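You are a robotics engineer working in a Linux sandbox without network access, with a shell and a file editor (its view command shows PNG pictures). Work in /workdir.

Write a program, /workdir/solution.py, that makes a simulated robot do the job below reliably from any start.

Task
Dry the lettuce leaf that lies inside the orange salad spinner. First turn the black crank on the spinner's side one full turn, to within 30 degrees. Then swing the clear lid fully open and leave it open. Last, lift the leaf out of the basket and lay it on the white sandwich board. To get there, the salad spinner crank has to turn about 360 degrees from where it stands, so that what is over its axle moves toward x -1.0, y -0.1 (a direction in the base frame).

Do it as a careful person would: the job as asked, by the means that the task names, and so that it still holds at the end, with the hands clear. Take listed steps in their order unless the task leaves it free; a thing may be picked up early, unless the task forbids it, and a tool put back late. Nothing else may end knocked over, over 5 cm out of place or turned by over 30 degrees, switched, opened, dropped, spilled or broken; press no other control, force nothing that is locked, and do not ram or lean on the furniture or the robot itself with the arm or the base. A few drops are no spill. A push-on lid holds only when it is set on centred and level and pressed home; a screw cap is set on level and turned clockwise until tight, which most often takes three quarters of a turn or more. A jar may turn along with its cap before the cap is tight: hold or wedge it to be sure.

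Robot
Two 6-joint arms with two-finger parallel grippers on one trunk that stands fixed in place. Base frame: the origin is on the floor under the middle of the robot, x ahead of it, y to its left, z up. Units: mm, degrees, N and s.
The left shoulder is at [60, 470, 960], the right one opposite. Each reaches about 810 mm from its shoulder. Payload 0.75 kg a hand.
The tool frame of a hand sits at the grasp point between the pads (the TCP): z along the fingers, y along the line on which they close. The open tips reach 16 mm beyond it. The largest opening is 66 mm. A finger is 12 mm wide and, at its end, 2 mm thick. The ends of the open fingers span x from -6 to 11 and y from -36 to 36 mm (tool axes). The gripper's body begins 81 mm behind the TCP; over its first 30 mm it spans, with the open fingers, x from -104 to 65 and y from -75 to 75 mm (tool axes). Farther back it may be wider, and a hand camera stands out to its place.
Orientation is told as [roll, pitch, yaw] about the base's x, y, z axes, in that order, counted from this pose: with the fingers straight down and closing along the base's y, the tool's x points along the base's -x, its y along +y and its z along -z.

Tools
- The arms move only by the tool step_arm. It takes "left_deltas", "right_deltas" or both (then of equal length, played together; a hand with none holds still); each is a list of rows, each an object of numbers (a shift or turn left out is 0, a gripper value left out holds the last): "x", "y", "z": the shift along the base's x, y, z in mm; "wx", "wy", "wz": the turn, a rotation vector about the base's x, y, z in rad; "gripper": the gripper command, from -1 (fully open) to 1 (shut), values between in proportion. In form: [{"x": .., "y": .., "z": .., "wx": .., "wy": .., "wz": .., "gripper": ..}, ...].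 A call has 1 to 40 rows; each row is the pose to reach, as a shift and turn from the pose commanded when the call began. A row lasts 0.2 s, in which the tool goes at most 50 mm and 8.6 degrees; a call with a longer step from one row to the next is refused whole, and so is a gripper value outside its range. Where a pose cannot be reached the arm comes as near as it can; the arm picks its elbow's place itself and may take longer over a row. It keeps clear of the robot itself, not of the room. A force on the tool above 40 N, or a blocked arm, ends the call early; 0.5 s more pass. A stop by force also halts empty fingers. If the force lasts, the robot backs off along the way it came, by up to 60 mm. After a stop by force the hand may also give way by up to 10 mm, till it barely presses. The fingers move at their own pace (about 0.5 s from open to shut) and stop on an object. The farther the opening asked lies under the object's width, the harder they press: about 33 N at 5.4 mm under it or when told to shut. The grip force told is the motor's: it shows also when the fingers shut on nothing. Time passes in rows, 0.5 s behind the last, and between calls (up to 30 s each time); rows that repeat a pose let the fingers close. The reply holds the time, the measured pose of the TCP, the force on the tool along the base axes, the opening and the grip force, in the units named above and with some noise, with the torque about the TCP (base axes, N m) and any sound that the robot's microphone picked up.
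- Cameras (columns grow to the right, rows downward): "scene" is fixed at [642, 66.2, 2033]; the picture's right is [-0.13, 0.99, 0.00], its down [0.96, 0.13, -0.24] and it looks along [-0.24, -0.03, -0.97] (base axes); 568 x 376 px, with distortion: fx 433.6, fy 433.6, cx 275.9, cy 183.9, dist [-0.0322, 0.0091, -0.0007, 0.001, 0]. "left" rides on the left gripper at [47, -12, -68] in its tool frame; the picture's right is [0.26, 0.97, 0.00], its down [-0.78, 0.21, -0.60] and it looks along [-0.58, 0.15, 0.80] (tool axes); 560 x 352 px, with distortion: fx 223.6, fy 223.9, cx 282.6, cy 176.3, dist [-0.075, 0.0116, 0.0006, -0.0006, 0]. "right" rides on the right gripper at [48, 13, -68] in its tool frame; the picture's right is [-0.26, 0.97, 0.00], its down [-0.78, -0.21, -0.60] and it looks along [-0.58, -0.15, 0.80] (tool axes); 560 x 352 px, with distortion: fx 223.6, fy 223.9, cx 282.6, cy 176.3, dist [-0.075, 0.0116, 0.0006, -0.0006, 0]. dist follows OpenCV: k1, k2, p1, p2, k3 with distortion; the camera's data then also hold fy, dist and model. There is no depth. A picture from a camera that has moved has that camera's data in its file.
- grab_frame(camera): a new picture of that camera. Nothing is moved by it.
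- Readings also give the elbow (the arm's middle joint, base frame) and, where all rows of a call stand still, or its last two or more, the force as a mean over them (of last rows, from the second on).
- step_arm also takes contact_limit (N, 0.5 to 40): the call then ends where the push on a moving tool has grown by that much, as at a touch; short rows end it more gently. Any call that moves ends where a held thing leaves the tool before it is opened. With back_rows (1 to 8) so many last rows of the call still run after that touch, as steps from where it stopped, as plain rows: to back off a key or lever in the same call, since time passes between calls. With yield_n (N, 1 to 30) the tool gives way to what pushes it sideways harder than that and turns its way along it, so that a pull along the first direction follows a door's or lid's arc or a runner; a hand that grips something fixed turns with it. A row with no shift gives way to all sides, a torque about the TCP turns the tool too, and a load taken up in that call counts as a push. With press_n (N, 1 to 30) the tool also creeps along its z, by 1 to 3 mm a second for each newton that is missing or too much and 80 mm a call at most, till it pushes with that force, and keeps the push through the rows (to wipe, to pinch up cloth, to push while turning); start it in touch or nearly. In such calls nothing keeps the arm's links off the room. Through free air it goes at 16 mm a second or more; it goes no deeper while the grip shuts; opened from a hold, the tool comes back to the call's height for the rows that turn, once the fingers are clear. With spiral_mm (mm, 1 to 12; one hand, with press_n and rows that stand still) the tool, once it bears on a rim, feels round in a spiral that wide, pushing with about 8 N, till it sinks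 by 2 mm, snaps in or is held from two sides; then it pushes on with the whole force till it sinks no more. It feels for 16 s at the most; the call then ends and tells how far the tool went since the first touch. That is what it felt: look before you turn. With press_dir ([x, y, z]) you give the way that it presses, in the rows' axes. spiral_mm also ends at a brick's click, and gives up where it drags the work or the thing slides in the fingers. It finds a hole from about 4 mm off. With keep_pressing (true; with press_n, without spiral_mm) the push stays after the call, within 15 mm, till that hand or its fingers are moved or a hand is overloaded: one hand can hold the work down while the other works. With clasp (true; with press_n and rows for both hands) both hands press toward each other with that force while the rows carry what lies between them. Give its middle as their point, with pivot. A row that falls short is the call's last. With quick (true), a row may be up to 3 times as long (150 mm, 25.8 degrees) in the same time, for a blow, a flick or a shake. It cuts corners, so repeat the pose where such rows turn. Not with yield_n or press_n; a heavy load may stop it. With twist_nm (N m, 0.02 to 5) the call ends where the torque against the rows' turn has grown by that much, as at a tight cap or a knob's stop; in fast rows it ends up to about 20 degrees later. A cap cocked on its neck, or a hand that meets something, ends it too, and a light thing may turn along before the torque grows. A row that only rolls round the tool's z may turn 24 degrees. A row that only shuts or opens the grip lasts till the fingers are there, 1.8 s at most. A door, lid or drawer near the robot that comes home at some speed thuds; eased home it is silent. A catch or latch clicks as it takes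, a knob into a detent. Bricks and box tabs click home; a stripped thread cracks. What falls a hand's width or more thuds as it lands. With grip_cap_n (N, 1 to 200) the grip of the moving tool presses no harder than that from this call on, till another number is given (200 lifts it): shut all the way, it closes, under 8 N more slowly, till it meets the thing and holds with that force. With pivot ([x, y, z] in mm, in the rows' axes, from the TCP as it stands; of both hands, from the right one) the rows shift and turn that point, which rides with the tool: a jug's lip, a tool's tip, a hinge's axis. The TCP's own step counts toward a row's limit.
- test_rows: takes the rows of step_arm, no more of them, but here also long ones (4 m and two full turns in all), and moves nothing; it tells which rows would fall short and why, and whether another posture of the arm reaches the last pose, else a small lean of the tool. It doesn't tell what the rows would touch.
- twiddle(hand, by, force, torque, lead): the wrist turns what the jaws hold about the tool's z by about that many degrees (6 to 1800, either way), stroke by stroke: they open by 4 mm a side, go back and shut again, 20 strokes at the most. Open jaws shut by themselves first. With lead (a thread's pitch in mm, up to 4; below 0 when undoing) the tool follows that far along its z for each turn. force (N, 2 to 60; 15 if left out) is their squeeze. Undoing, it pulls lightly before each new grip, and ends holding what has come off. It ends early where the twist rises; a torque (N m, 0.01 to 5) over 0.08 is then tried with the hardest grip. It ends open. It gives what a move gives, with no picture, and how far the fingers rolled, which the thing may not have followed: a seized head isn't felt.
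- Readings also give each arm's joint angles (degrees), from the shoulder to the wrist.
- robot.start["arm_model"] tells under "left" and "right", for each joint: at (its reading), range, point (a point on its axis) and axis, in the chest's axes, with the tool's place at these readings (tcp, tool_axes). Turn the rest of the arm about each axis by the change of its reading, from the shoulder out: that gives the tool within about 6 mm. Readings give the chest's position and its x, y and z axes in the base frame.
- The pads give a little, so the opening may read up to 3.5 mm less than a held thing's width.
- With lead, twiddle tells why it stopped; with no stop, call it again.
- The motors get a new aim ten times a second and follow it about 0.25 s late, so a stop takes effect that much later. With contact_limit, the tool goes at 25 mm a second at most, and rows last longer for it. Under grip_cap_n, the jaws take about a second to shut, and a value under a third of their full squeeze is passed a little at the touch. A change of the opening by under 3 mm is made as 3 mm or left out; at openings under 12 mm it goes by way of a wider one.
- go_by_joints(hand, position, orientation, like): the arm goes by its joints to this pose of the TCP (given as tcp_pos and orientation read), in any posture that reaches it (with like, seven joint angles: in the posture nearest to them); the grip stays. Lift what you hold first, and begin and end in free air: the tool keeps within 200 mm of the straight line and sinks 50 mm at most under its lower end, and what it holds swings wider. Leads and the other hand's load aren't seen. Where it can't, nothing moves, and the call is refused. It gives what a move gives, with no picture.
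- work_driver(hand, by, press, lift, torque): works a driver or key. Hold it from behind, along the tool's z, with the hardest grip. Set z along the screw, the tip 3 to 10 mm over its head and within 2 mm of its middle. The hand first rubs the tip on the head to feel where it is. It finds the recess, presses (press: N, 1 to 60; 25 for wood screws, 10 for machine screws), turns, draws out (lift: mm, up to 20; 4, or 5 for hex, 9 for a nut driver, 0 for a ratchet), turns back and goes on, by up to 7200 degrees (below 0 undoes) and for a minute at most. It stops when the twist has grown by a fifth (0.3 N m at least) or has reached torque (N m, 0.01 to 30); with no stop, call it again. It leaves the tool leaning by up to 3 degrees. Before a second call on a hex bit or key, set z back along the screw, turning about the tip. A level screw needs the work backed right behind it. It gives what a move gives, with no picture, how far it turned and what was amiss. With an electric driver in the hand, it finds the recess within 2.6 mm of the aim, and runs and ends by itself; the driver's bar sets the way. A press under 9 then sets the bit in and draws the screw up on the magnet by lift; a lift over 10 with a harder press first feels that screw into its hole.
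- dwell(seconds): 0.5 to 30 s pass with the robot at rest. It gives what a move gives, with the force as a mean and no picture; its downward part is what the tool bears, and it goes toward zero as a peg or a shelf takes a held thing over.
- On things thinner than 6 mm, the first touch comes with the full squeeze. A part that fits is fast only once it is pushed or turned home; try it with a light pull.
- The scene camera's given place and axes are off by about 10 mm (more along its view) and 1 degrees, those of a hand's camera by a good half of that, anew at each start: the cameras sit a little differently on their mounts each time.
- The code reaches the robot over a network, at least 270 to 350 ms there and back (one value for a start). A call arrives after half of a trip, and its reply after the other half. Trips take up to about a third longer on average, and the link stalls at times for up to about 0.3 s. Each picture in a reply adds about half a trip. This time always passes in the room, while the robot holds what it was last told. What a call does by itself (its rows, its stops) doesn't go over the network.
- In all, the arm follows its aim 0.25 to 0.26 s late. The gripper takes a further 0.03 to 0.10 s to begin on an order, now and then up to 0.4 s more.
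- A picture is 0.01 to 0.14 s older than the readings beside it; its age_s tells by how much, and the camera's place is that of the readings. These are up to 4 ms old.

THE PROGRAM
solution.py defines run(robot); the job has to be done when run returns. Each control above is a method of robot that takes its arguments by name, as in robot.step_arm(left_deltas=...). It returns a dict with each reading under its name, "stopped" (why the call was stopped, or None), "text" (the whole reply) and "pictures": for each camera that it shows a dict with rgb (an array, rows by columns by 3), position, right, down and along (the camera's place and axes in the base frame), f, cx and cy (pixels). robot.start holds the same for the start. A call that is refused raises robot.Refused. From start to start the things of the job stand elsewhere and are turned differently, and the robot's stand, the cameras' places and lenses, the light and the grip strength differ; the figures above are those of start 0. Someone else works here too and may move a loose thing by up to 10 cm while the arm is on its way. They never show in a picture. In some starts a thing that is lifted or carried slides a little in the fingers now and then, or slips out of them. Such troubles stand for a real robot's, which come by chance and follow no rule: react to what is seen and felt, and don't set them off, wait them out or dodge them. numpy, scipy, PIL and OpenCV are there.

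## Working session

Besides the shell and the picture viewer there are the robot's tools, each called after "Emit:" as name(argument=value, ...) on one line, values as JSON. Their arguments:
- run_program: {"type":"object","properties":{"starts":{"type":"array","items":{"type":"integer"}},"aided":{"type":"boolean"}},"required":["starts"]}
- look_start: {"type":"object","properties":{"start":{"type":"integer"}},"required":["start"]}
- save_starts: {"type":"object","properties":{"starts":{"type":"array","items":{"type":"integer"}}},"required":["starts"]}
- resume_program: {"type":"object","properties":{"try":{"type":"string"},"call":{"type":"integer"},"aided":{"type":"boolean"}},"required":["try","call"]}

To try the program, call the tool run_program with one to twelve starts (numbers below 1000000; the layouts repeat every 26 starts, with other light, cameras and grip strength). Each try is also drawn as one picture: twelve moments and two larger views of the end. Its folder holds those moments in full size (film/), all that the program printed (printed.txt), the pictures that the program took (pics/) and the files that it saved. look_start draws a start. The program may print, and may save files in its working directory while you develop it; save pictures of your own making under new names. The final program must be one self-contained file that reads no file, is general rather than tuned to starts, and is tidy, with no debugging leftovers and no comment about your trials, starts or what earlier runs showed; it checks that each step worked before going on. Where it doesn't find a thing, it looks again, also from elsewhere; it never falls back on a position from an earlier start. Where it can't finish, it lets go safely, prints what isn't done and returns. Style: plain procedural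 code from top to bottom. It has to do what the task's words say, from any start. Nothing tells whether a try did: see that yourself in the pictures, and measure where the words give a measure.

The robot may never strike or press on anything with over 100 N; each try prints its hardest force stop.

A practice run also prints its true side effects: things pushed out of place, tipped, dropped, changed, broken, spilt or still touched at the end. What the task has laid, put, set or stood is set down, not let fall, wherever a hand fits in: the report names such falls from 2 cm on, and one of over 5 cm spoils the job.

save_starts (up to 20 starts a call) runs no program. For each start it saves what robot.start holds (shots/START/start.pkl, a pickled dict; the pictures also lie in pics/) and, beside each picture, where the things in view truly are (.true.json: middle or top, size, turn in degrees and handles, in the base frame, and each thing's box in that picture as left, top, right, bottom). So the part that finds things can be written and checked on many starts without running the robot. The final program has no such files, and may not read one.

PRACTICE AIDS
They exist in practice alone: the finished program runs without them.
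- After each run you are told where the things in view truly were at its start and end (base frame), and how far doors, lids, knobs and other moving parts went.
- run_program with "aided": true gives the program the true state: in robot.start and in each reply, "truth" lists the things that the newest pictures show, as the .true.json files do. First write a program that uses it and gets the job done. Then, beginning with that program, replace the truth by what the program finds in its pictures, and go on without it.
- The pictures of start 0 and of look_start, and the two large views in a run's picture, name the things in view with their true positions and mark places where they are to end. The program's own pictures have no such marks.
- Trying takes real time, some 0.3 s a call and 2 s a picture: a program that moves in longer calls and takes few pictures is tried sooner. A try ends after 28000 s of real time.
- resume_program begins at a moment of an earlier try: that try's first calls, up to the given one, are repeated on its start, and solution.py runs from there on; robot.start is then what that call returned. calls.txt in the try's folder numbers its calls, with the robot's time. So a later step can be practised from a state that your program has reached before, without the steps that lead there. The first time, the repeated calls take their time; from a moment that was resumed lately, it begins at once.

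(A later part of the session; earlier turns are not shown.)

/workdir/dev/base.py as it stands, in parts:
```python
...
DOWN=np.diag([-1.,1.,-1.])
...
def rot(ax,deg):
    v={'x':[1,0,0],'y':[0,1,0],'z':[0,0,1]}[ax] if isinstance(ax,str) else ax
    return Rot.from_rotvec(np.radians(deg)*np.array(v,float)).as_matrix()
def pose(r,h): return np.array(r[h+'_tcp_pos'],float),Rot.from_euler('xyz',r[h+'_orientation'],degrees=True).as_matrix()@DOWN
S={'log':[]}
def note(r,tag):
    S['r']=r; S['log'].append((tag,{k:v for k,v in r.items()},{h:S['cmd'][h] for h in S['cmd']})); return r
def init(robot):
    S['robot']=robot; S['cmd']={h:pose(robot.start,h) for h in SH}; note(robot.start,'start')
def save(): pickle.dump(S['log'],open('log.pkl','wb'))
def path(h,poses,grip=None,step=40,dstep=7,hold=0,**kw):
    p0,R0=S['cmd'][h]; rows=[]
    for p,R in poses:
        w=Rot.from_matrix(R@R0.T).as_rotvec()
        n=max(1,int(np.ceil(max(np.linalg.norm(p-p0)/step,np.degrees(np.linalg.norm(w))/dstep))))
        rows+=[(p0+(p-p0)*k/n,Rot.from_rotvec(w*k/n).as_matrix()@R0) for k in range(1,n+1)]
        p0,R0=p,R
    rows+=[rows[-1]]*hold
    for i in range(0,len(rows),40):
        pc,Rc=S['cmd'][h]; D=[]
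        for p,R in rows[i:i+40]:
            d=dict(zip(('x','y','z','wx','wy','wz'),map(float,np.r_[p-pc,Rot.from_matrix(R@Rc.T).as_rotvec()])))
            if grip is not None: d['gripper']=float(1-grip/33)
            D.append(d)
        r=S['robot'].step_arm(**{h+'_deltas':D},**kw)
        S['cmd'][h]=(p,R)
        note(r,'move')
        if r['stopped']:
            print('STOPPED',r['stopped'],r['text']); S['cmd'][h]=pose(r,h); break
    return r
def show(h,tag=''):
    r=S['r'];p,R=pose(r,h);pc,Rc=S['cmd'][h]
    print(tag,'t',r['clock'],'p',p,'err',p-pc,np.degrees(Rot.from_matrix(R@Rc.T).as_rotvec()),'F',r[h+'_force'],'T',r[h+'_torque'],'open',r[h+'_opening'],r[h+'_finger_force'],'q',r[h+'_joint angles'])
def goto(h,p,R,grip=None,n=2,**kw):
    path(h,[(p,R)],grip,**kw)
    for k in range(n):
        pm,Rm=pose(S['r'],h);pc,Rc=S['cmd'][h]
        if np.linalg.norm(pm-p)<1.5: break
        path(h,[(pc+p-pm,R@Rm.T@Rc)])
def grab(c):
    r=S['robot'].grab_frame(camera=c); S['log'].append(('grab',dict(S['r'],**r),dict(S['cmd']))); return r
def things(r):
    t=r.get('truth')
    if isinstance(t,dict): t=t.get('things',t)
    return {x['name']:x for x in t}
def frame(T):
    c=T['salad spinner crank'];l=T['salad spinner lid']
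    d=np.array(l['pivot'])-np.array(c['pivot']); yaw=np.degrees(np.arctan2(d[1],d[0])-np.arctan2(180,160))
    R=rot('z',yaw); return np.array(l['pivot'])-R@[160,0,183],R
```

```bash
cd /workdir; ls runs/006_start0 runs/006_start0/pics; head -c 3500 runs/006_start0/printed.txt; cat runs/006_start0/calls.txt | head -8; cat > mont.py <<'E'
import sys,glob
from PIL import Image,ImageDraw
def mont(files,out,cols=3,scale=1):
    ims=[Image.open(f).convert('RGB') for f in files]
    w=int(max(i.width for i in ims)*scale);h=int(max(i.height for i in ims)*scale)
    M=Image.new('RGB',(w*cols,h*((len(ims)+cols-1)//cols)))
    for j,(i,f) in enumerate(zip(ims,files)):
        i=i.resize((int(i.width*scale),int(i.height*scale)),Image.BICUBIC)
        ImageDraw.Draw(i).text((3,3),f[-40:],fill=(255,255,0))
        M.paste(i,(w*(j%cols),h*(j//cols)))
    M.save(out)
if __name__=='__main__': mont(sys.argv[4:],sys.argv[1],int(sys.argv[2]),float(sys.argv[3]))
E
python3 mont.py m.png 3 1 $(ls runs/006_start0/pics/*.png | grep -v 000_ | head -12)
```

```text
runs/006_start0:
calls.txt
film
film.png
log.pkl
pics
printed.txt
solution.py

runs/006_start0/pics:
000_left.json
000_left.png
000_right.json
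000_right.png
000_scene.json
000_scene.png
002_right.json
002_right.png
003_scene.json
003_scene.png
005_right.json
005_right.png
007_right.json
007_right.png
010_right.json
010_right.png
012_right.json
012_right.png
013_scene.json
013_scene.png
015_left.json
015_left.png
017_left.json
017_left.png
020_left.json
020_left.png
023_left.json
023_left.png
025_left.json
025_left.png
027_left.json
027_left.png
030_left.json
030_left.png
031_right.json
031_right.png
[{'name': 'salad spinner crank', 'centre': [491.0, -107.0, 934.0], 'handles': [[492.0, -123.0, 944.0]], 'moves': 'turns', 'axis': [0.1, -0.99, 0.0], 'pivot': [488.0, -78.0, 879.0], 'now': -0.0, 'shut_open': [0.0, 360.0]}, {'name': 'salad spinner lid', 'centre': [466.0, 101.0, 926.0], 'handles': [[370.0, 91.0, 956.0]], 'moves': 'turns', 'axis': [-0.1, 0.99, 0.0], 'pivot': [629.0, 117.0, 929.0], 'now': -0.0, 'shut_open': [0.0, 100.0]}, {'name': 'lettuce leaf', 'centre': [475.0, 46.0, 776.0], 'size': [60.0, 100.0, 14.0], 'yaw': 6.0, 'tilt': 0, 'foot_top_z': [769.0, 783.0]}, {'name': 'board', 'top': [523.0, -229.0, 757.0], 'size': [350.0, 234.0], 'yaw': 7.0}, {'name': 'tomato', 'centre': [289.0, 294.0, 771.0], 'size': [66.0, 66.0, 50.0], 'yaw': 6.0, 'tilt': 0, 'foot_top_z': [746.0, 796.0]}]
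clock: 3.7
left_tcp_pos: [300.5, 470.8, 1157.6]
left_orientation: [0.0, 0.4, 0.0]
left_force: [0.0, 0.2, -1.9]
left_torque: [-0.07, -0.3, -0.02]
left_opening: 66.0
left_finger_force: 0.0
left_joint angles: [-0.1, -19.3, 0.0, 90.9, 0.0, 108.8, -0.2]
left_elbow: [16.9, 470.0, 1263.2]
right_tcp_pos: [502.4, -229.6, 1101.9]
right_orientation: [1.0, -34.9, 94.6]
right_force: [-21.6, -6.0, -11.5]
right_torque: [-0.02, -0.31, -0.22]
right_opening: 66.0
right_finger_force: 0.1
right_joint angles: [15.6, 24.3, 0.0, 54.7, 34.5, 93.8, -74.8]
right_elbow: [231.0, -422.2, 1208.9]
right joints allow a turn about the tool's z of: [250.0, -100.0]
chest position: [0.1, 0.0, 960.0]
chest axes: [[1.0, 0.0, 0.0], [0.0, 1.0, 0.0], [0.0, 0.0, 1.0]]
dict_keys(['stopped', 'text', 'clock', 'left_tcp_pos', 'left_orientation', 'left_force', 'left_torque', 'left_opening', 'left_finger_force', 'left_joint angles', 'left_elbow', 'right_tcp_pos', 'right_orientation', 'right_force', 'right_torque', 'right_opening', 'right_finger_force', 'right_joint angles', 'right_elbow', "right joints allow a turn about the tool's z of", 'chest position', 'chest axes', 'truth', 'pictures']) dict_keys([])
 t 3.7 p [ 502.4 -229.6 1101.9] err [-0.5 -2.2 -4.1] [-0.2  0.8 -0.6] F [-21.6, -6.0, -11.5] T [-0.02, -0.31, -0.22] open 66.0 0.1 q [15.6, 24.3, 0.0, 54.7, 34.5, 93.8, -74.8]
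taken dict_keys(['stopped', 'text', 'taken', 'truth', 'pictures'])
 t 6.2 p [ 495.5 -159.9  996.7] err [-0.4 -2.1  0.7] [ 0.3  0.4 -0.1] F [2.7, 0.1, 6.3] T [-0.22, 0.22, 0.17] open 66.0 0.0 q [23.6, 27.5, 0.0, 69.9, 35.0, 74.0, -79.3]
 t 8.6 p [ 379.7 -209.8  936.8] err [-0.8 -0.2 -9.2] [-0.5  1.5  0.6] F [13.4, 4.8, -3.2] T [0.04, 0.17, 0.26] open 66.0 0.1 q [28.2, -1.6, 0.0, 128.7, 59.4, 26.9, -81.0]
 t 11.1 p [ 363.4 -174.6  913.8] err [-3.2 -3.8 -2.2] [-0.2  0.1 -0.1] F [-7.5, -11.2, 0.8] T [0.3, -0.03, 0.12] open 66.0 0.1 q [50.9, 3.3, 0.0, 123.3, -34.7, 25.5, 53.0]
 t 14.6 p [ 502.7 -276.6  893.6] err [-5.3  0.5 -2.4] [ 0.3  0.9 -0.6] F [-17.2, 0.1, 2.1] T [0.0, -0.18, -0.29] open 66.0 0.0 q [5.1, 31.7, 0.0, 91.2, 54.8, 70.3, -115.8]
 t 17.9 p [ 309.9  186.3 1145.1] err [-0.6  0.9 -0.9] [0.1 0.1 0.3] F [-9.2, 10.5, -12.1] T [-0.36, -0.23, 0.01] open 66.0 0.1 q [48.6, 6.6, 0.0, 65.2, 0.0, 108.3, 14.7]
 t 20.3 p [ 358.2   93.2 1042. ] err [-2.2  3.3 -4. ] [ 1.   0.1 -0.6] F [-12.2, 14.9, -6.2] T [0.33, 0.3, -0.07] open 66.0 0.0 q [51.9, 26.3, 0.0, 56.2, -0.5, 98.4, 56.9]
 t 23.6 p [334.  146.9 996. ] err [ -0.4  -0.7 -10. ] [1.1 0.9 0.3] F [9.3, -11.1, 1.8] T [0.37, 0.27, -0.02] open 66.0 0.0 q [48.4, -3.2, 0.0, 110.9, 3.9, 43.9, -7.7]
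 t 25.8 p [ 445.9  299.  1043.2] err [-3.8 -0.9 -2.8] [-0.3  0.3  0.3] F [-12.5, 3.0, -51 3.7 s step_arm
2 4.0 s grab_frame
3 4.4 s grab_frame
4 6.2 s step_arm
5 6.4 s grab_frame
6 8.6 s step_arm
7 8.9 s grab_frame
8 11.1 s step_arm
```

View /workdir/m.png

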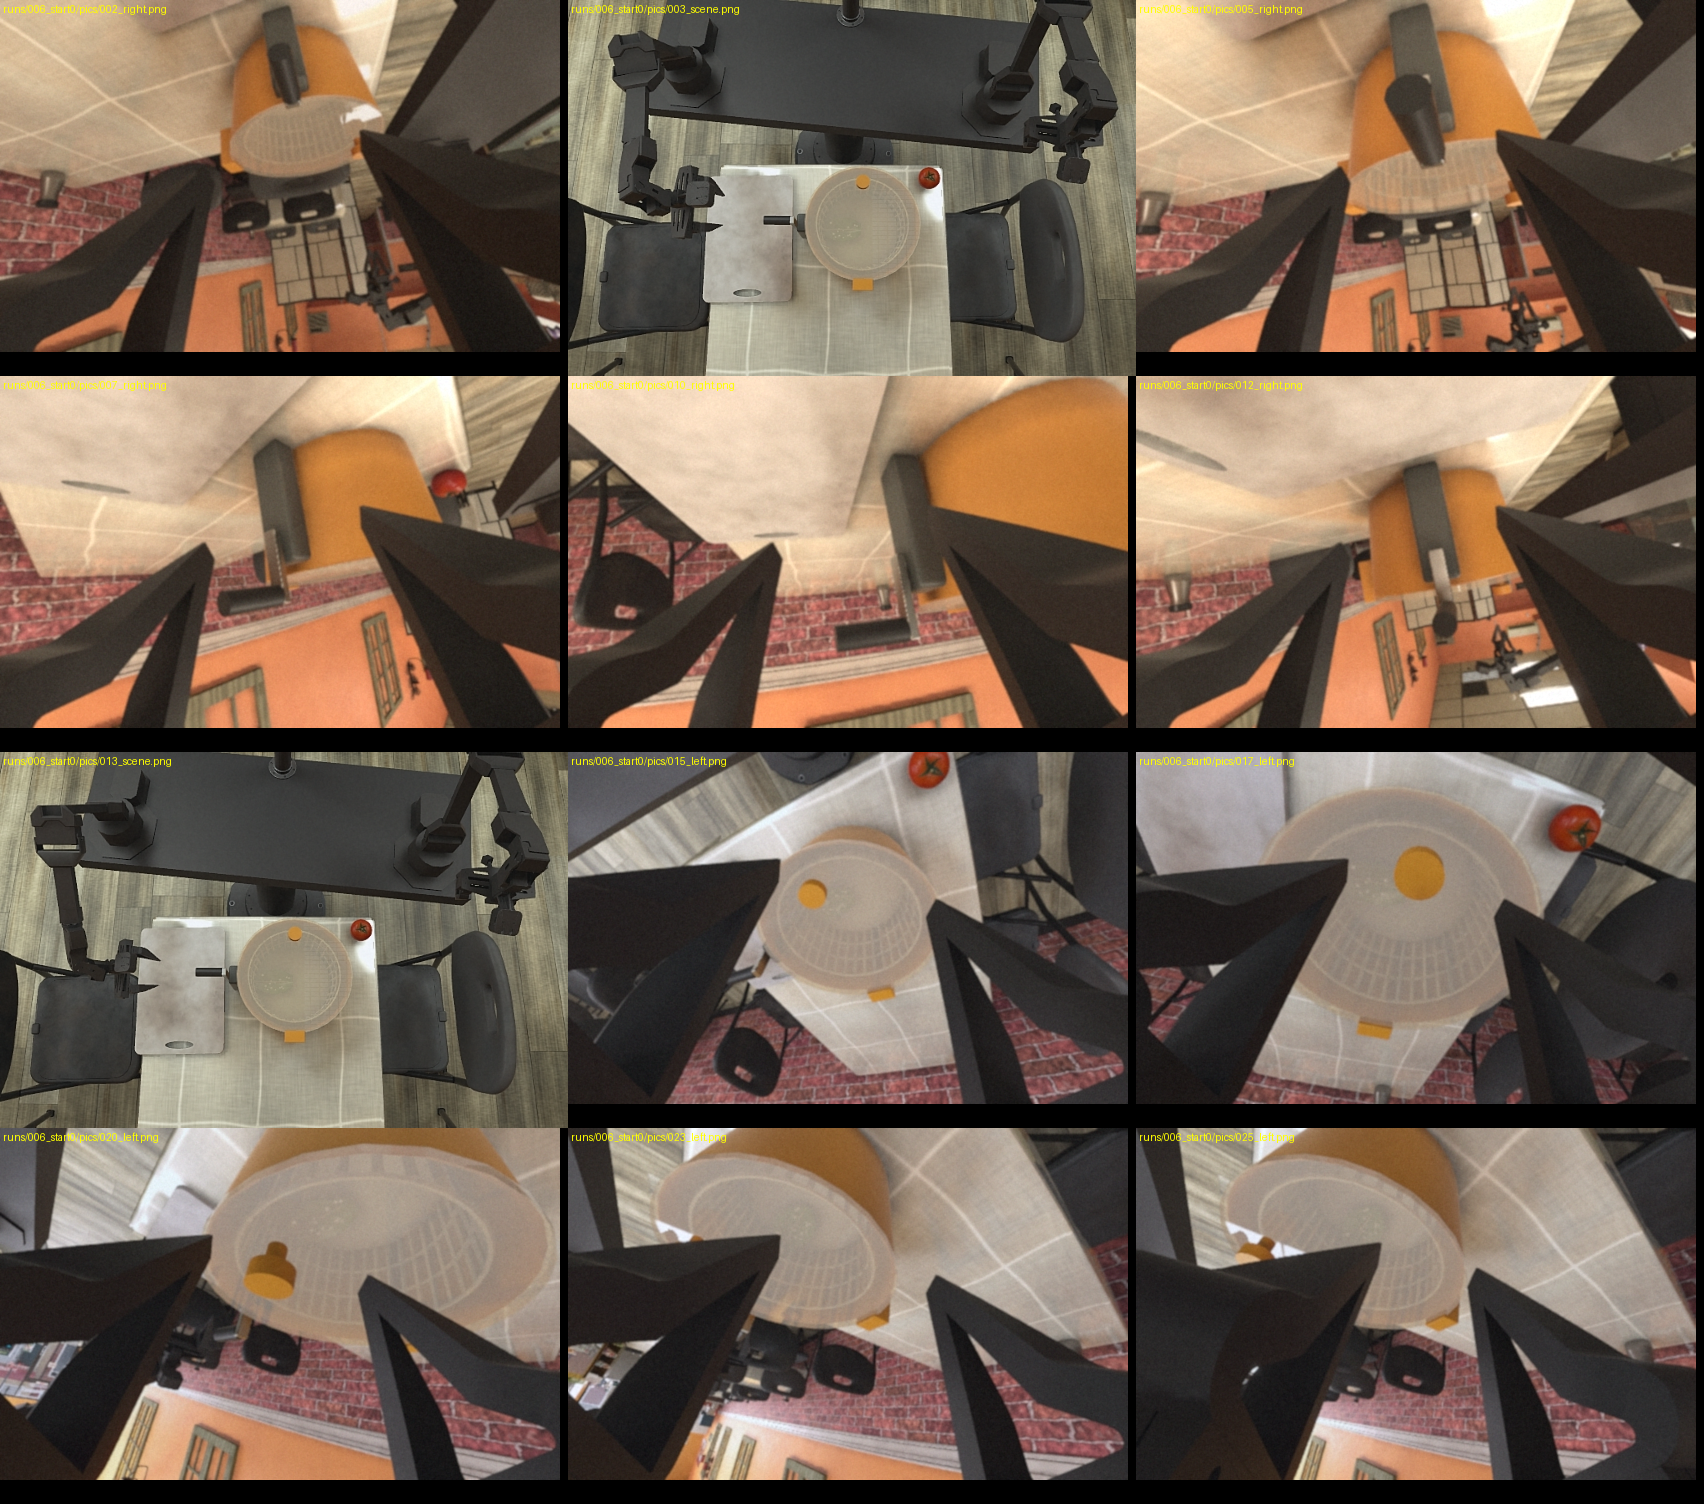

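```bash
cd /workdir; cat > dev/e2.py <<'E'
def tr(h):
    T=things(S['r']); p,R=pose(S['r'],h)
    o=[]
    for k in ('salad spinner crank','salad spinner lid'):
        if k in T: o+=[k[14:],T[k]['now'],R.T@(np.array(T[k]['handles'][0])-p),T[k]['pivot']]
    if 'lettuce leaf' in T: o+=[T['lettuce leaf']['centre'],T['lettuce leaf']['yaw']]
    print('     ',*o)
def run(robot):
    init(robot)
    O,F=frame(things(robot.start))
    W=lambda *v:O+F@np.array(v,float)
    h='right'
    R=F@rot('x',35)@rot('z',90)@DOWN
    goto(h,W(0,-260,250),R);grab(h)
    goto(h,W(0,-225,198)+R[:,2]*8,R);show(h);grab(h);grab('scene');tr(h)
    path(h,[S['cmd'][h]],grip=0,hold=5,grip_cap_n=15);show(h);tr(h);grab(h);grab('scene')
    C=lambda a:W(-65*np.sin(np.radians(a)),-225,133+65*np.cos(np.radians(a)))+R[:,2]*8+[0,0,3]
    for a in range(0,360,30):
        r=path(h,[(C(a+d),R) for d in (7.5,15,22.5,30)]);show(h,a+30);tr(h)
        if a%90==60: grab(h);grab('scene')
        if r['stopped']: break
    path(h,[S['cmd'][h]],grip=66,hold=3);show(h);tr(h)
    path(h,[(S['cmd'][h][0]-R[:,2]*150,R)]);show(h);tr(h);grab(h);grab('scene')
    h='left'
    R=F@rot('z',-35)@rot('y',-10)@DOWN
    goto(h,W(-110,0,290),R);grab(h)
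    goto(h,W(-100,0,210),R);show(h);grab(h);grab('scene');tr(h)
    path(h,[S['cmd'][h]],grip=0,hold=5,grip_cap_n=200);show(h);tr(h);grab(h);grab('scene')
    L=lambda a:(O+F@(np.array([160,0,183])+rot('y',a)@[-260,0,27])+[0,0,3],F@rot('y',a)@F.T@R)
    for a in range(0,30,10):
        r=path(h,[L(a+d) for d in (2.5,5,7.5,10)]);show(h,a+10);tr(h)
    grab(h);grab('scene')
    save()
E
cat dev/base.py dev/e2.py > solution.py
```

```text
(no output)
```

Emit:
run_program(starts=[0], aided=true)

```text
start 0: the program ran to its end; ended at 59 s after 48 calls; force stops 1, the hardest at 40 N; side effects: none; picture: runs/007_start0/film.png
truly, at the start (base frame, mm): salad spinner crank middle [491.0, -107.0, 934.0], turned to -0.0 degrees (shut 0.0, open 360.0); salad spinner lid middle [466.0, 101.0, 926.0], turned to -0.0 degrees (shut 0.0, open 100.0); lettuce leaf middle [475.0, 46.0, 776.0], turned 6.0 degrees; board top [523.0, -229.0, 757.0], turned 7.0 degrees; tomato middle [289.0, 294.0, 771.0], turned 6.0 degrees
truly, at the end (base frame, mm): salad spinner crank middle [548.0, -115.0, 852.0], turned to 119.4 degrees (shut 0.0, open 360.0); salad spinner lid middle [502.0, 93.0, 926.0], turned to -0.0 degrees (shut 0.0, open 100.0); lettuce leaf middle [455.0, 99.0, 776.0], turned -96.0 degrees; board top [523.0, -229.0, 757.0], turned 7.0 degrees; sandwich board middle [523.0, -229.0, 751.0], turned 7.0 degrees; salad spinner middle [522.0, 88.0, 840.0], turned -66.0 degrees; salad spinner basket middle [505.0, 95.0, 802.0], turned to 597.2 degrees (shut 0.0, open 360.0); tomato middle [289.0, 294.0, 771.0], turned 6.0 degrees
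truly, parts that move: salad spinner crank turns from 0 (shut) to 360 (open) degrees: -0 at the start, -0 to 140.2 on the way, 119.4 at the end; salad spinner lid turns from 0 (shut) to 100 (open) degrees: -0 at the start, -0 to -0 on the way, -0 at the end; salad spinner basket turns from 0 (shut) to 360 (open) degrees: -0 at the start, -0 to 700.8 on the way, 597.2 at the end
 35.6 p [ 540.7 -122.6  846.9] err [0. 0. 0.] [0. 0. 0.] F [-14.1, -8.4, -0.9] T [0.67, 0.16, 0.15] open 19.6 14.9 q [25.5, 52.2, 0.0, 53.7, 34.3, 70.6, -81.6]
      crank 119.6 [-15.2   2.4 -28.3] [574.0, -58.0, 906.0] lid -0.0 [-238.   115.2   20.5] [646.0, 175.0, 936.0] [450.0, 104.0, 784.0] -98.0
 t 37.5 p [ 541.3 -121.4  847.6] err [0.6 1.2 0.7] [ 0.5  0.3 -0.8] F [-14.1, -6.3, -2.2] T [0.17, -0.27, -0.21] open 66.0 0.0 q [25.5, 52.2, 0.0, 53.7, 34.8, 70.3, -81.0]
      crank 119.4 [11.1 -3.2 -6.8] [579.0, -69.0, 879.0] lid -0.0 [-212.2  113.9   19.2] [651.0, 161.0, 929.0] [455.0, 99.0, 776.0] -96.0
 t 39.1 p [ 552.5 -203.   956.1] err [  3.2   5.2 -13.7] [-0.1  2.  -0.8] F [4.2, 2.2, -6.5] T [-0.06, -0.31, -0.21] open 66.0 0.1 q [16.8, 38.4, 0.0, 59.1, 35.4, 78.7, -83.6]
      crank 119.4 [  6.1  -3.3 129.1] [579.0, -69.0, 879.0] lid -0.0 [-216.1  115.7  157. ] [651.0, 161.0, 929.0] [455.0, 99.0, 776.0] -96.0
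 t 48.8 p [369.9  91.7 953.5] err [-2.8  1.9 -4.4] [ 0.5 -0.1 -0.2] F [-10.0, 13.0, -3.8] T [-0.31, -0.34, 0.0] open 66.0 0.1 q [52.3, 21.6, 0.0, 81.3, -4.1, 68.3, 24.3]
      crank 119.4 [-242.1 -111.4  149.2] [579.0, -69.0, 879.0] lid -0.0 [-57.  -12.3   7.2] [651.0, 161.0, 929.0] [455.0, 99.0, 776.0] -96.0
 t 52.1 p [369.9  91.5 954.1] err [-2.8  1.7 -3.8] [ 0.4 -0.  -0.2] F [-4.0, 3.8, 1.8] T [0.28, 0.09, 0.02] open 0.0 26.1 q [52.2, 21.6, 0.0, 81.2, -4.1, 68.4, 24.2]
      crank 119.4 [-241.9 -110.9  150. ] [579.0, -69.0, 879.0] lid -0.0 [-56.8 -12.1   7.8] [651.0, 161.0, 929.0] [455.0, 99.0, 776.0] -96.0
10 t 54.5 p [ 375.9   93.6 1000.3] err [-3.   1.8 -3.4] [ 0.2 -0.4  0.1] F [-12.3, 13.0, -6.1] T [-0.23, -0.33, 0.06] open 0.0 25.9 q [48.2, 24.6, 0.0, 67.2, 4.5, 84.7, 19.2]
      crank 119.4 [-252.8 -102.6  172.6] [579.0, -69.0, 879.0] lid -0.0 [-51.3 -13.   47.6] [651.0, 161.0, 929.0] [455.0, 99.0, 776.0] -96.0
20 t 56.2 p [ 393.6   93.8 1041.9] err [-1.5  0.4 -4.4] [ 0.6 -0.1  0.1] F [-15.9, 15.3, -7.5] T [-0.12, -0.26, 0.08] open 0.0 25.8 q [43.7, 34.9, 0.0, 42.6, 12.7, 105.8, 18.6]
      crank 119.4 [-264.2  -93.4  186. ] [579.0, -69.0, 879.0] lid -0.0 [-47.3 -10.4  84.4] [651.0, 161.0, 929.0] [455.0, 99.0, 776.0] -96.0
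30 t 57.6 p [ 404.8   93.7 1061.5] err [-13.6  -2.  -23.9] [ 0.7 -5.8  0.1] F [-5.1, 4.4, -0.7] T [-0.24, -0.34, 0.14] open 0.0 26.1 q [41.5, 48.7, 0.0, 13.7, 18.6, 123.0, 23.0]
      crank 119.4 [-267.8  -86.2  196.6] [579.0, -69.0, 879.0] lid -0.0 [-45.7  -6.7 103.6] [651.0, 161.0, 929.0] [455.0, 99.0, 776.0] -96.0
```

```bash
cd /workdir; head -n 45 runs/007_start0/printed.txt | grep -v '^left_\|^chest' | cut -c1-220; python3 mont.py m.png 3 1 $(ls runs/007_start0/pics/*.png | grep -v 000_ | head -9)
```

```text
 t 8.4 p [ 490.6 -117.3  934.4] err [-3.6 -1.  -4.6] [ 0.1  1.  -0. ] F [-18.4, -9.2, -1.5] T [0.17, -0.24, -0.19] open 66.0 0.1 q [28.5, 33.1, 0.0, 72.3, 35.6, 64.5, -80.1]
      crank -0.0 [ -0.7  -0.8 -11.2] [488.0, -78.0, 879.0] lid -0.0 [-192.4   99.3  107.3] [629.0, 117.0, 929.0] [475.0, 46.0, 776.0] 6.0
 t 13.7 p [ 491.2 -117.6  934.4] err [-3.  -1.3 -4.6] [ 0.1  0.8 -0. ] F [-0.7, -0.2, 3.8] T [-0.2, 0.29, 0.22] open 19.1 12.4 q [28.4, 33.2, 0.0, 72.3, 35.6, 64.5, -80.2]
      crank 0.7 [ -1.1   0.7 -10.9] [487.0, -78.0, 879.0] lid -0.0 [-192.8   99.9  107.3] [629.0, 117.0, 929.0] [478.0, 47.0, 776.0] 9.0
30 t 16.6 p [ 457.5 -121.1  917.2] err [ -2.1   0.5 -14.5] [-0.4  1.8  0.4] F [14.6, 8.5, 1.8] T [-0.07, -0.18, 0.03] open 17.7 13.1 q [29.7, 29.3, 0.0, 82.5, 37.8, 60.4, -82.9]
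      crank 32.6 [ -4.8   1.7 -17.1] [487.0, -79.0, 879.0] lid -0.0 [-201.    65.5   95. ] [629.0, 116.0, 929.0] [480.0, 154.0, 776.0] 169.0
60 t 18.7 p [ 434.7 -124.7  889.7] err [ -1.2  -0.7 -18.2] [-0.4  1.9 -0.1] F [21.9, 12.4, -0.8] T [-0.2, 0.26, 0.34] open 16.9 14.9 q [30.7, 27.7, 0.0, 91.0, 40.6, 54.3, -86.8]
      crank 62.5 [ -6.7   1.9 -18.8] [487.0, -79.0, 879.0] lid -0.0 [-217.6   45.4   72.5] [629.0, 116.0, 929.0] [433.0, 59.0, 776.0] -42.0
90 t 20.3 p [ 430.3 -125.1  876.1] err [ 3.  -0.2  0.7] [ 0.9  0.3 -0.7] F [11.1, 6.9, 4.0] T [-0.16, 0.26, 0.2] open 16.9 14.0 q [30.9, 27.5, 0.0, 94.9, 43.8, 49.7, -91.0]
      crank 74.0 [ -8.4   1.8 -19.7] [487.0, -79.0, 879.0] lid -0.0 [-224.6   41.4   64.2] [629.0, 115.0, 929.0] [485.0, 47.0, 776.0] 16.0
120 t 23.3 p [ 429.5 -125.1  840.4] err [-6.4 -1.1 -2.5] [0.2 0.8 0.4] F [-2.9, -1.5, 5.3] T [-0.05, 0.21, 0.14] open 15.8 15.1 q [31.0, 31.7, 0.0, 95.3, 45.9, 47.5, -95.4]
      crank 100.9 [-10.7   2.5 -25. ] [487.0, -80.0, 879.0] lid -0.0 [-246.3   37.6   33.4] [629.0, 115.0, 929.0] [497.0, 147.0, 776.0] 150.0
150 t 24.9 p [ 447.6 -125.1  809.1] err [-12.   -3.5 -10.1] [-0.5  1.   1.3] F [-22.1, -12.8, 1.4] T [0.2, -0.53, -0.27] open 15.1 12.7 q [29.9, 38.0, 0.0, 90.4, 45.6, 47.7, -97.3]
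      crank 126.8 [-12.9   2.9 -28.6] [493.0, -80.0, 879.0] lid -0.0 [-263.8   51.8    4.7] [630.0, 118.0, 929.0] [417.0, 88.0, 776.0] -79.0
180 t 26.5 p [ 481.8 -125.1  797.6] err [-10.1  -6.7 -12.8] [-1.   1.   1.5] F [-24.5, -13.9, 0.6] T [0.35, -0.54, -0.09] open 14.8 15.9 q [28.1, 44.0, 0.0, 80.8, 42.7, 51.4, -95.2]
      crank 139.0 [-13.4   2.1 -30. ] [514.0, -79.0, 879.0] lid -0.0 [-265.4   78.4   -9.8] [635.0, 130.0, 929.0] [466.0, 44.0, 776.0] -13.0
210 t 29.4 p [ 514.  -124.1  799.4] err [-10.3  -9.  -19.8] [-1.4  0.5  3.4] F [-28.7, -16.9, -1.1] T [0.52, -0.45, 0.51] open 16.1 17.7 q [26.6, 49.4, 0.0, 69.5, 39.1, 57.4, -93.0]
      crank 140.2 [-13.4   2.3 -30.2] [540.0, -75.0, 881.0] lid -0.0 [-262.3   90.4  -13.2] [642.0, 144.0, 930.0] [487.0, 42.0, 777.0] -3.0
240 t 31.1 p [ 538.9 -120.3  822.6] err [ -9.1  -7.6 -20.3] [-1.3  0.7  2.7] F [-21.4, -13.2, -0.9] T [0.5, 0.07, 0.84] open 18.8 17.1 q [25.7, 52.0, 0.0, 59.3, 36.6, 63.6, -87.8]
      crank 136.4 [-14.3   2.1 -29.4] [562.0, -64.0, 898.0] lid -0.0 [-251.6  110.1    2.6] [644.0, 165.0, 935.0] [483.0, 44.0, 786.0] -17.0
270 t 32.9 p [ 546.8 -116.   851.7] err [ -9.8  -4.2 -23.7] [-1.3  1.8  1.8] F [-30.2, -16.3, -3.1] T [0.61, 0.03, 0.44] open 20.2 17.2 q [25.7, 52.2, 0.0, 53.2, 35.3, 68.8, -82.8]
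      crank 127.3 [-14.5   2.2 -26.7] [574.0, -53.0, 914.0] lid -0.0 [-240.1  115.8   22.2] [646.0, 181.0, 937.0] [457.0, 69.0, 792.0] -60.0
STOPPED stopped in row 4 (right hand): the force on the tool passed its limit at 40 N (the readings are from after the stop); the commanded pose is now the measured one clock: 35.6
right_tcp_pos: [540.7, -122.6, 846.9]
right_orientation: [5.0, -32.5, 94.9]
right_force: [-14.1, -8.4, -0.9]
right_torque: [0.67, 0.16, 0.15]
right_opening: 19.6
right_finger_force: 14.9
right_joint angles: [25.5, 52.2, 0.0, 53.7, 34.3, 70.6, -81.6]
right_elbow: [307.1, -352.0, 1097.1]
right joints allow a turn about the tool's z of: [250.0, -90.0]
stops so far: 1, the hardest at 40 N
stopped in row 4 (right hand): the force on the tool passed its limit at 40 N (the readings are from after the stop); the commanded pose is now the measured one
300 t 35.6 p [ 540.7 -122.6  846.9] err [0. 0. 0.] [0. 0. 0.] F [-14.1, -8.4, -0.9] T [0.67, 0.16, 0.15] open 19.6 14.9 q [25.5, 52.2, 0.0, 53.7, 34.3, 70.6, -81.6]
```

View /workdir/m.png

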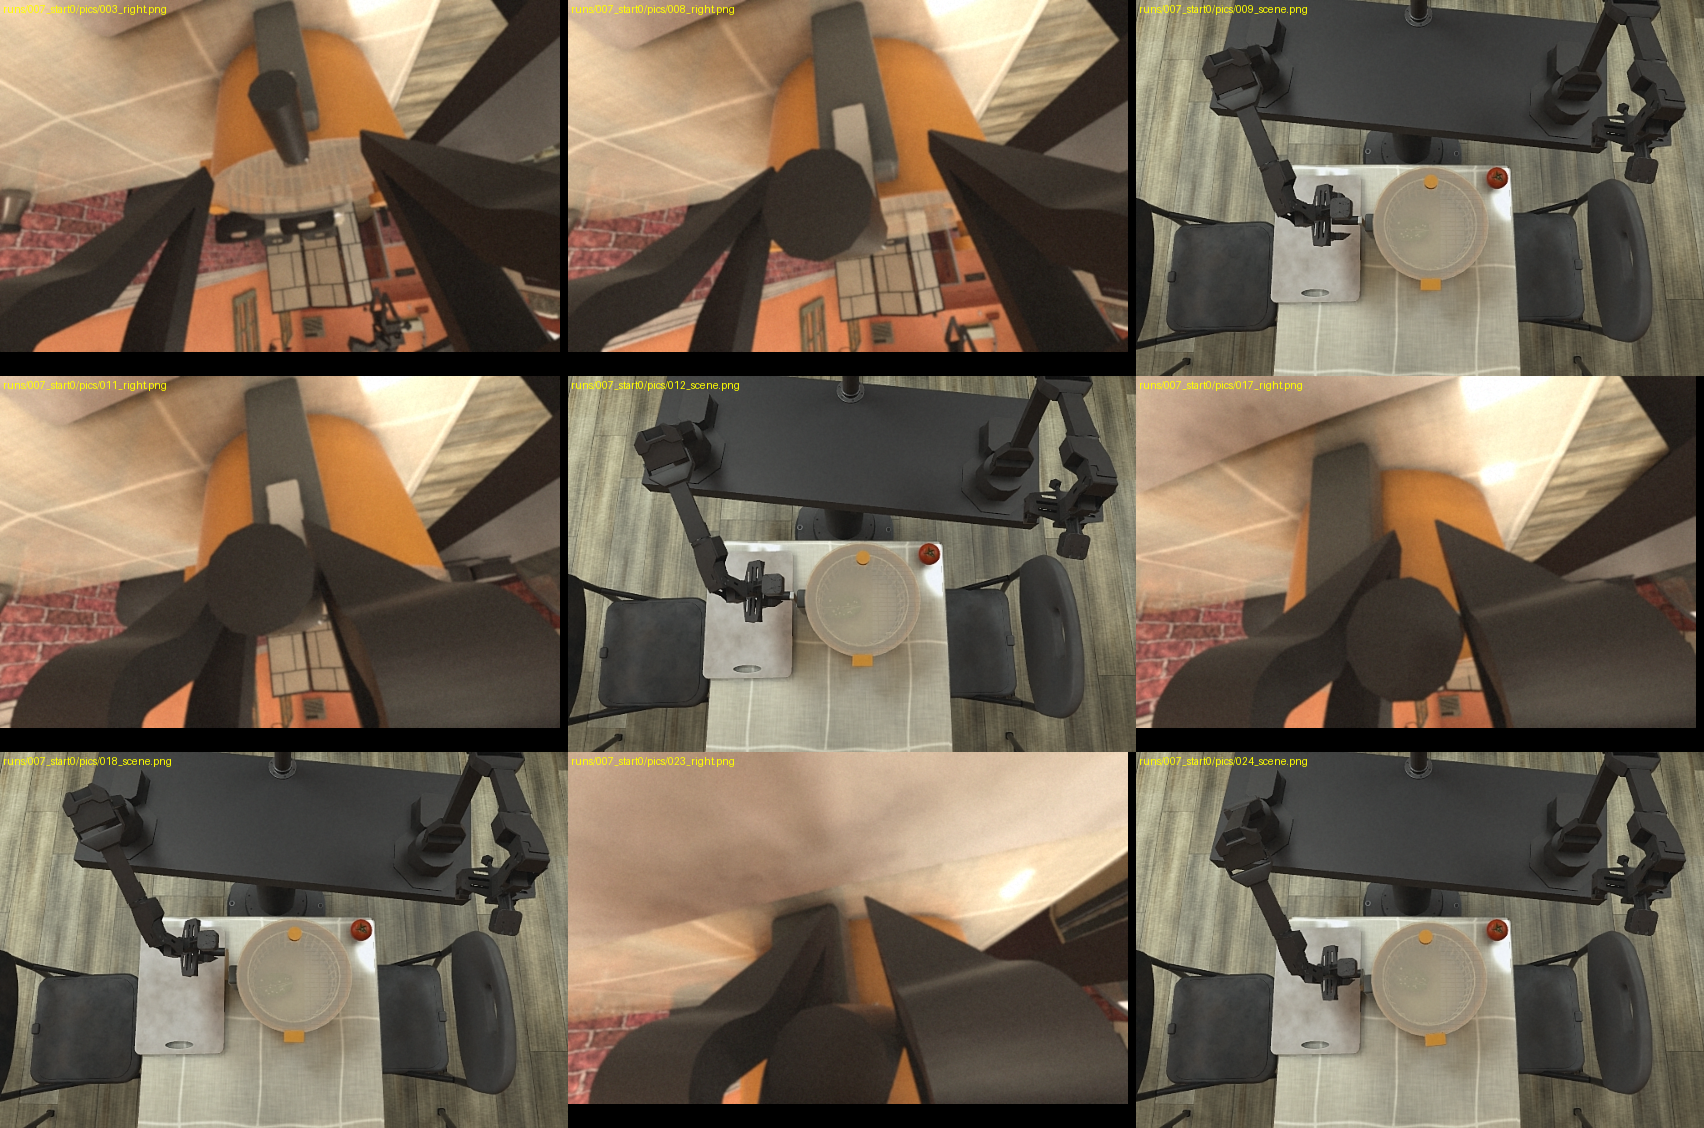

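```bash
cd /workdir; sed -i "s/print('STOPPED',r\['stopped'\],r\['text'\])/print('STOPPED',r['stopped'])/" dev/base.py
cat >> dev/base.py <<'E'
def tr(h):
    T=things(S['r']); p,R=pose(S['r'],h)
    o=[]
    for k in ('salad spinner crank','salad spinner lid'):
        if k in T: o+=[k[14:],T[k]['now'],R.T@(np.array(T[k]['handles'][0])-p),T[k]['pivot']]
    if 'lettuce leaf' in T: o+=[T['lettuce leaf']['centre'],T['lettuce leaf']['yaw']]
    print('     ',*o)
E
cat > dev/e3.py <<'E'
def run(robot):
    init(robot)
    O,F=frame(things(robot.start))
    W=lambda *v:O+F@np.array(v,float)
    h='right'
    R=F@rot('x',35)@rot('z',90)@DOWN
    goto(h,W(0,-260,250),R)
    C=lambda a:W(-65*np.sin(np.radians(a)),-230,133+65*np.cos(np.radians(a)))
    for k in range(10):
        T=things(S['r']);O,F=frame(T);a=T['salad spinner crank']['now']
        if a>352: break
        goto(h,C(a),R,grip=50);show(h,'at');tr(h)
        off=S['cmd'][h][0]-C(a)
        path(h,[S['cmd'][h]],grip=0,hold=3,grip_cap_n=8)
        b=min(360,a+45)
        r=path(h,[(C(x)+[1,1,5],R) for x in np.linspace(a,b,7)[1:]]);show(h,b);tr(h)
        path(h,[S['cmd'][h]],grip=50,hold=1);tr(h);grab(h);grab('scene')
    path(h,[(S['cmd'][h][0]-R[:,2]*150,R)]);show(h);tr(h);grab(h);grab('scene')
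    h='left'
    O,F=frame(things(S['r']))
    R=F@rot('z',-25)@rot('y',-45)@DOWN
    goto(h,W(-100,0,210)-R[:,2]*70,R);grab(h)
    goto(h,W(-100,0,210),R);show(h);grab(h);grab('scene');tr(h)
    path(h,[S['cmd'][h]],grip=0,hold=5,grip_cap_n=200);show(h);tr(h);grab(h);grab('scene')
    L=lambda a:(O+F@(np.array([160,0,183])+rot('y',a)@[-260,0,27])+[0,0,3],F@rot('y',a*.8)@F.T@R)
    for a in range(0,30,10):
        r=path(h,[L(a+d) for d in (2.5,5,7.5,10)]);show(h,a+10);tr(h)
    grab(h);grab('scene')
    path(h,[S['cmd'][h]],grip=66,hold=5);show(h);tr(h)
    p,R=S['cmd'][h]
    path(h,[(p-R[:,2]*50+F@[-60,0,0],R)]);show(h);tr(h);grab(h);grab('right');grab('scene')
    note(robot.dwell(seconds=10),'dwell');tr(h)
    save()
E
cat dev/base.py dev/e3.py > solution.py
```

```text
(no output)
```

Emit:
run_program(starts=[0], aided=true)

```text
start 0: the program ran to its end; ended at 154 s after 107 calls; force stops 0; side effects: leaf was dragged, not carried; picture: runs/008_start0/film.png
truly, at the start (base frame, mm): salad spinner crank middle [491.0, -107.0, 934.0], turned to -0.0 degrees (shut 0.0, open 360.0); salad spinner lid middle [466.0, 101.0, 926.0], turned to -0.0 degrees (shut 0.0, open 100.0); lettuce leaf middle [475.0, 46.0, 776.0], turned 6.0 degrees; board top [523.0, -229.0, 757.0], turned 7.0 degrees; tomato middle [289.0, 294.0, 771.0], turned 6.0 degrees
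truly, at the end (base frame, mm): salad spinner crank middle [484.0, -122.0, 924.0], turned to 325.1 degrees (shut 0.0, open 360.0); salad spinner lid middle [459.0, 88.0, 926.0], turned to -0.0 degrees (shut 0.0, open 100.0); lettuce leaf middle [459.0, 143.0, 776.0], turned -177.0 degrees; board top [523.0, -229.0, 757.0], turned 7.0 degrees; sandwich board middle [523.0, -229.0, 751.0], turned 7.0 degrees; salad spinner middle [474.0, 75.0, 840.0], turned -93.0 degrees; salad spinner basket middle [462.0, 88.0, 802.0], turned to 1625.7 degrees (shut 0.0, open 360.0); tomato middle [289.0, 294.0, 771.0], turned 6.0 degrees
truly, parts that move: salad spinner crank turns from 0 (shut) to 360 (open) degrees: -0 at the start, -0 to 325.3 on the way, 325.1 at the end; salad spinner lid turns from 0 (shut) to 100 (open) degrees: -0 at the start, -0 to 30.3 on the way, -0 at the end; salad spinner basket turns from 0 (shut) to 360 (open) degrees: -0 at the start, -0 to 1626.6 on the way, 1625.7 at the end
.6, 23.5, 0.0, 67.2, 34.9, 85.5, -79.9]
      crank 325.3 [ -3.2  -8.9 138.7] [455.0, -92.0, 879.0] lid -0.0 [-212.7   95.1  262.6] [622.0, 81.0, 929.0] [458.0, 142.0, 776.0] -176.0
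 t 129.1 p [363.   90.7 954.8] err [-1.9  2.3 -5.5] [0.7 0.1 0.1] F [-3.0, 5.6, 0.5] T [0.08, -0.02, 0.06] open 66.0 0.0 q [60.5, 8.3, 0.0, 112.1, -51.0, 29.7, 71.6]
      crank 325.3 [-138.8 -145.1  170.5] [455.0, -92.0, 879.0] lid -0.0 [-0.4  1.2 -1.3] [622.0, 81.0, 929.0] [458.0, 142.0, 776.0] -176.0
 t 132.2 p [362.2  89.6 955. ] err [-2.7  1.2 -5.3] [0.6 0.2 0.1] F [-1.9, 2.4, 2.0] T [0.02, 0.18, 0.01] open 34.4 33.0 q [60.6, 8.3, 0.0, 112.0, -50.9, 29.6, 71.7]
      crank 325.3 [-137.7 -143.1  170.2] [454.0, -92.0, 879.0] lid 0.0 [ 0.5  2.9 -1.9] [622.0, 81.0, 929.0] [459.0, 143.0, 776.0] -176.0
10 t 134.6 p [366.2  92.  981.2] err [ -4.7   0.7 -22.5] [2.  1.3 0.1] F [-1.5, 2.3, -10.4] T [-0.67, 0.03, -0.4] open 34.4 33.2 q [57.3, 7.7, 0.0, 102.9, -24.8, 39.6, 46.0]
      crank 325.2 [-141.8 -147.3  169.1] [454.0, -92.0, 879.0] lid 6.3 [-2.2  0.3 -1.9] [622.0, 81.0, 929.0] [459.0, 143.0, 776.0] -176.0
20 t 136.2 p [ 384.3   93.3 1037.3] err [-2.8  2.6 -9. ] [0.4 0.7 1.3] F [-11.5, 14.0, -8.4] T [-0.49, 0.0, 0.02] open 34.4 33.0 q [52.5, 8.3, 0.0, 89.1, -9.9, 53.7, 32.8]
      crank 325.2 [-106.8 -151.7  202.9] [454.0, -92.0, 879.0] lid 19.5 [-3.9 -1.8 -1.8] [622.0, 81.0, 929.0] [459.0, 143.0, 776.0] -177.0
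30 t 137.8 p [ 408.5   92.9 1079. ] err [-2.   3.2 -6.4] [-0.   0.9  2.4] F [-15.3, 16.5, -8.6] T [-0.16, -0.07, 0.65] open 34.4 32.4 q [47.4, 14.4, 0.0, 70.8, -0.4, 70.5, 26.5]
      crank 325.2 [ -85.2 -153.2  226.1] [454.0, -92.0, 879.0] lid 30.2 [-4.5 -2.4 -2.1] [622.0, 80.0, 929.0] [459.0, 143.0, 776.0] -177.0
 t 140.9 p [ 409.3   91.  1081. ] err [-1.2  1.3 -4.4] [0.3 0.  0.2] F [-9.8, 14.0, -7.7] T [-0.07, -0.17, 0.06] open 66.0 0.1 q [47.4, 14.6, 0.0, 70.2, -0.2, 70.6, 24.2]
      crank 325.1 [ -88.1 -145.9  227.9] [454.0, -92.0, 879.0] lid -0.0 [89.2  2.8 99.5] [622.0, 81.0, 929.0] [459.0, 143.0, 776.0] -177.0
 t 142.3 p [ 340.9  103.2 1118. ] err [  4.6  -4.5 -12.7] [ 1.   0.4 -0.2] F [9.7, -11.8, 5.2] T [-0.38, -0.2, -0.09] open 66.0 0.1 q [53.8, 4.9, 0.0, 76.1, -2.9, 75.2, 30.2]
      crank 325.1 [-141.3 -122.2  282.5] [454.0, -92.0, 879.0] lid -0.0 [ 38.7  25.7 156.9] [622.0, 81.0, 929.0] [459.0, 143.0, 776.0] -177.0
      crank 325.1 [-142.3 -122.7  282.1] [454.0, -92.0, 879.0] lid -0.0 [ 37.9  25.5 157.1] [622.0, 81.0, 929.0] [459.0, 143.0, 776.0] -177.0
```

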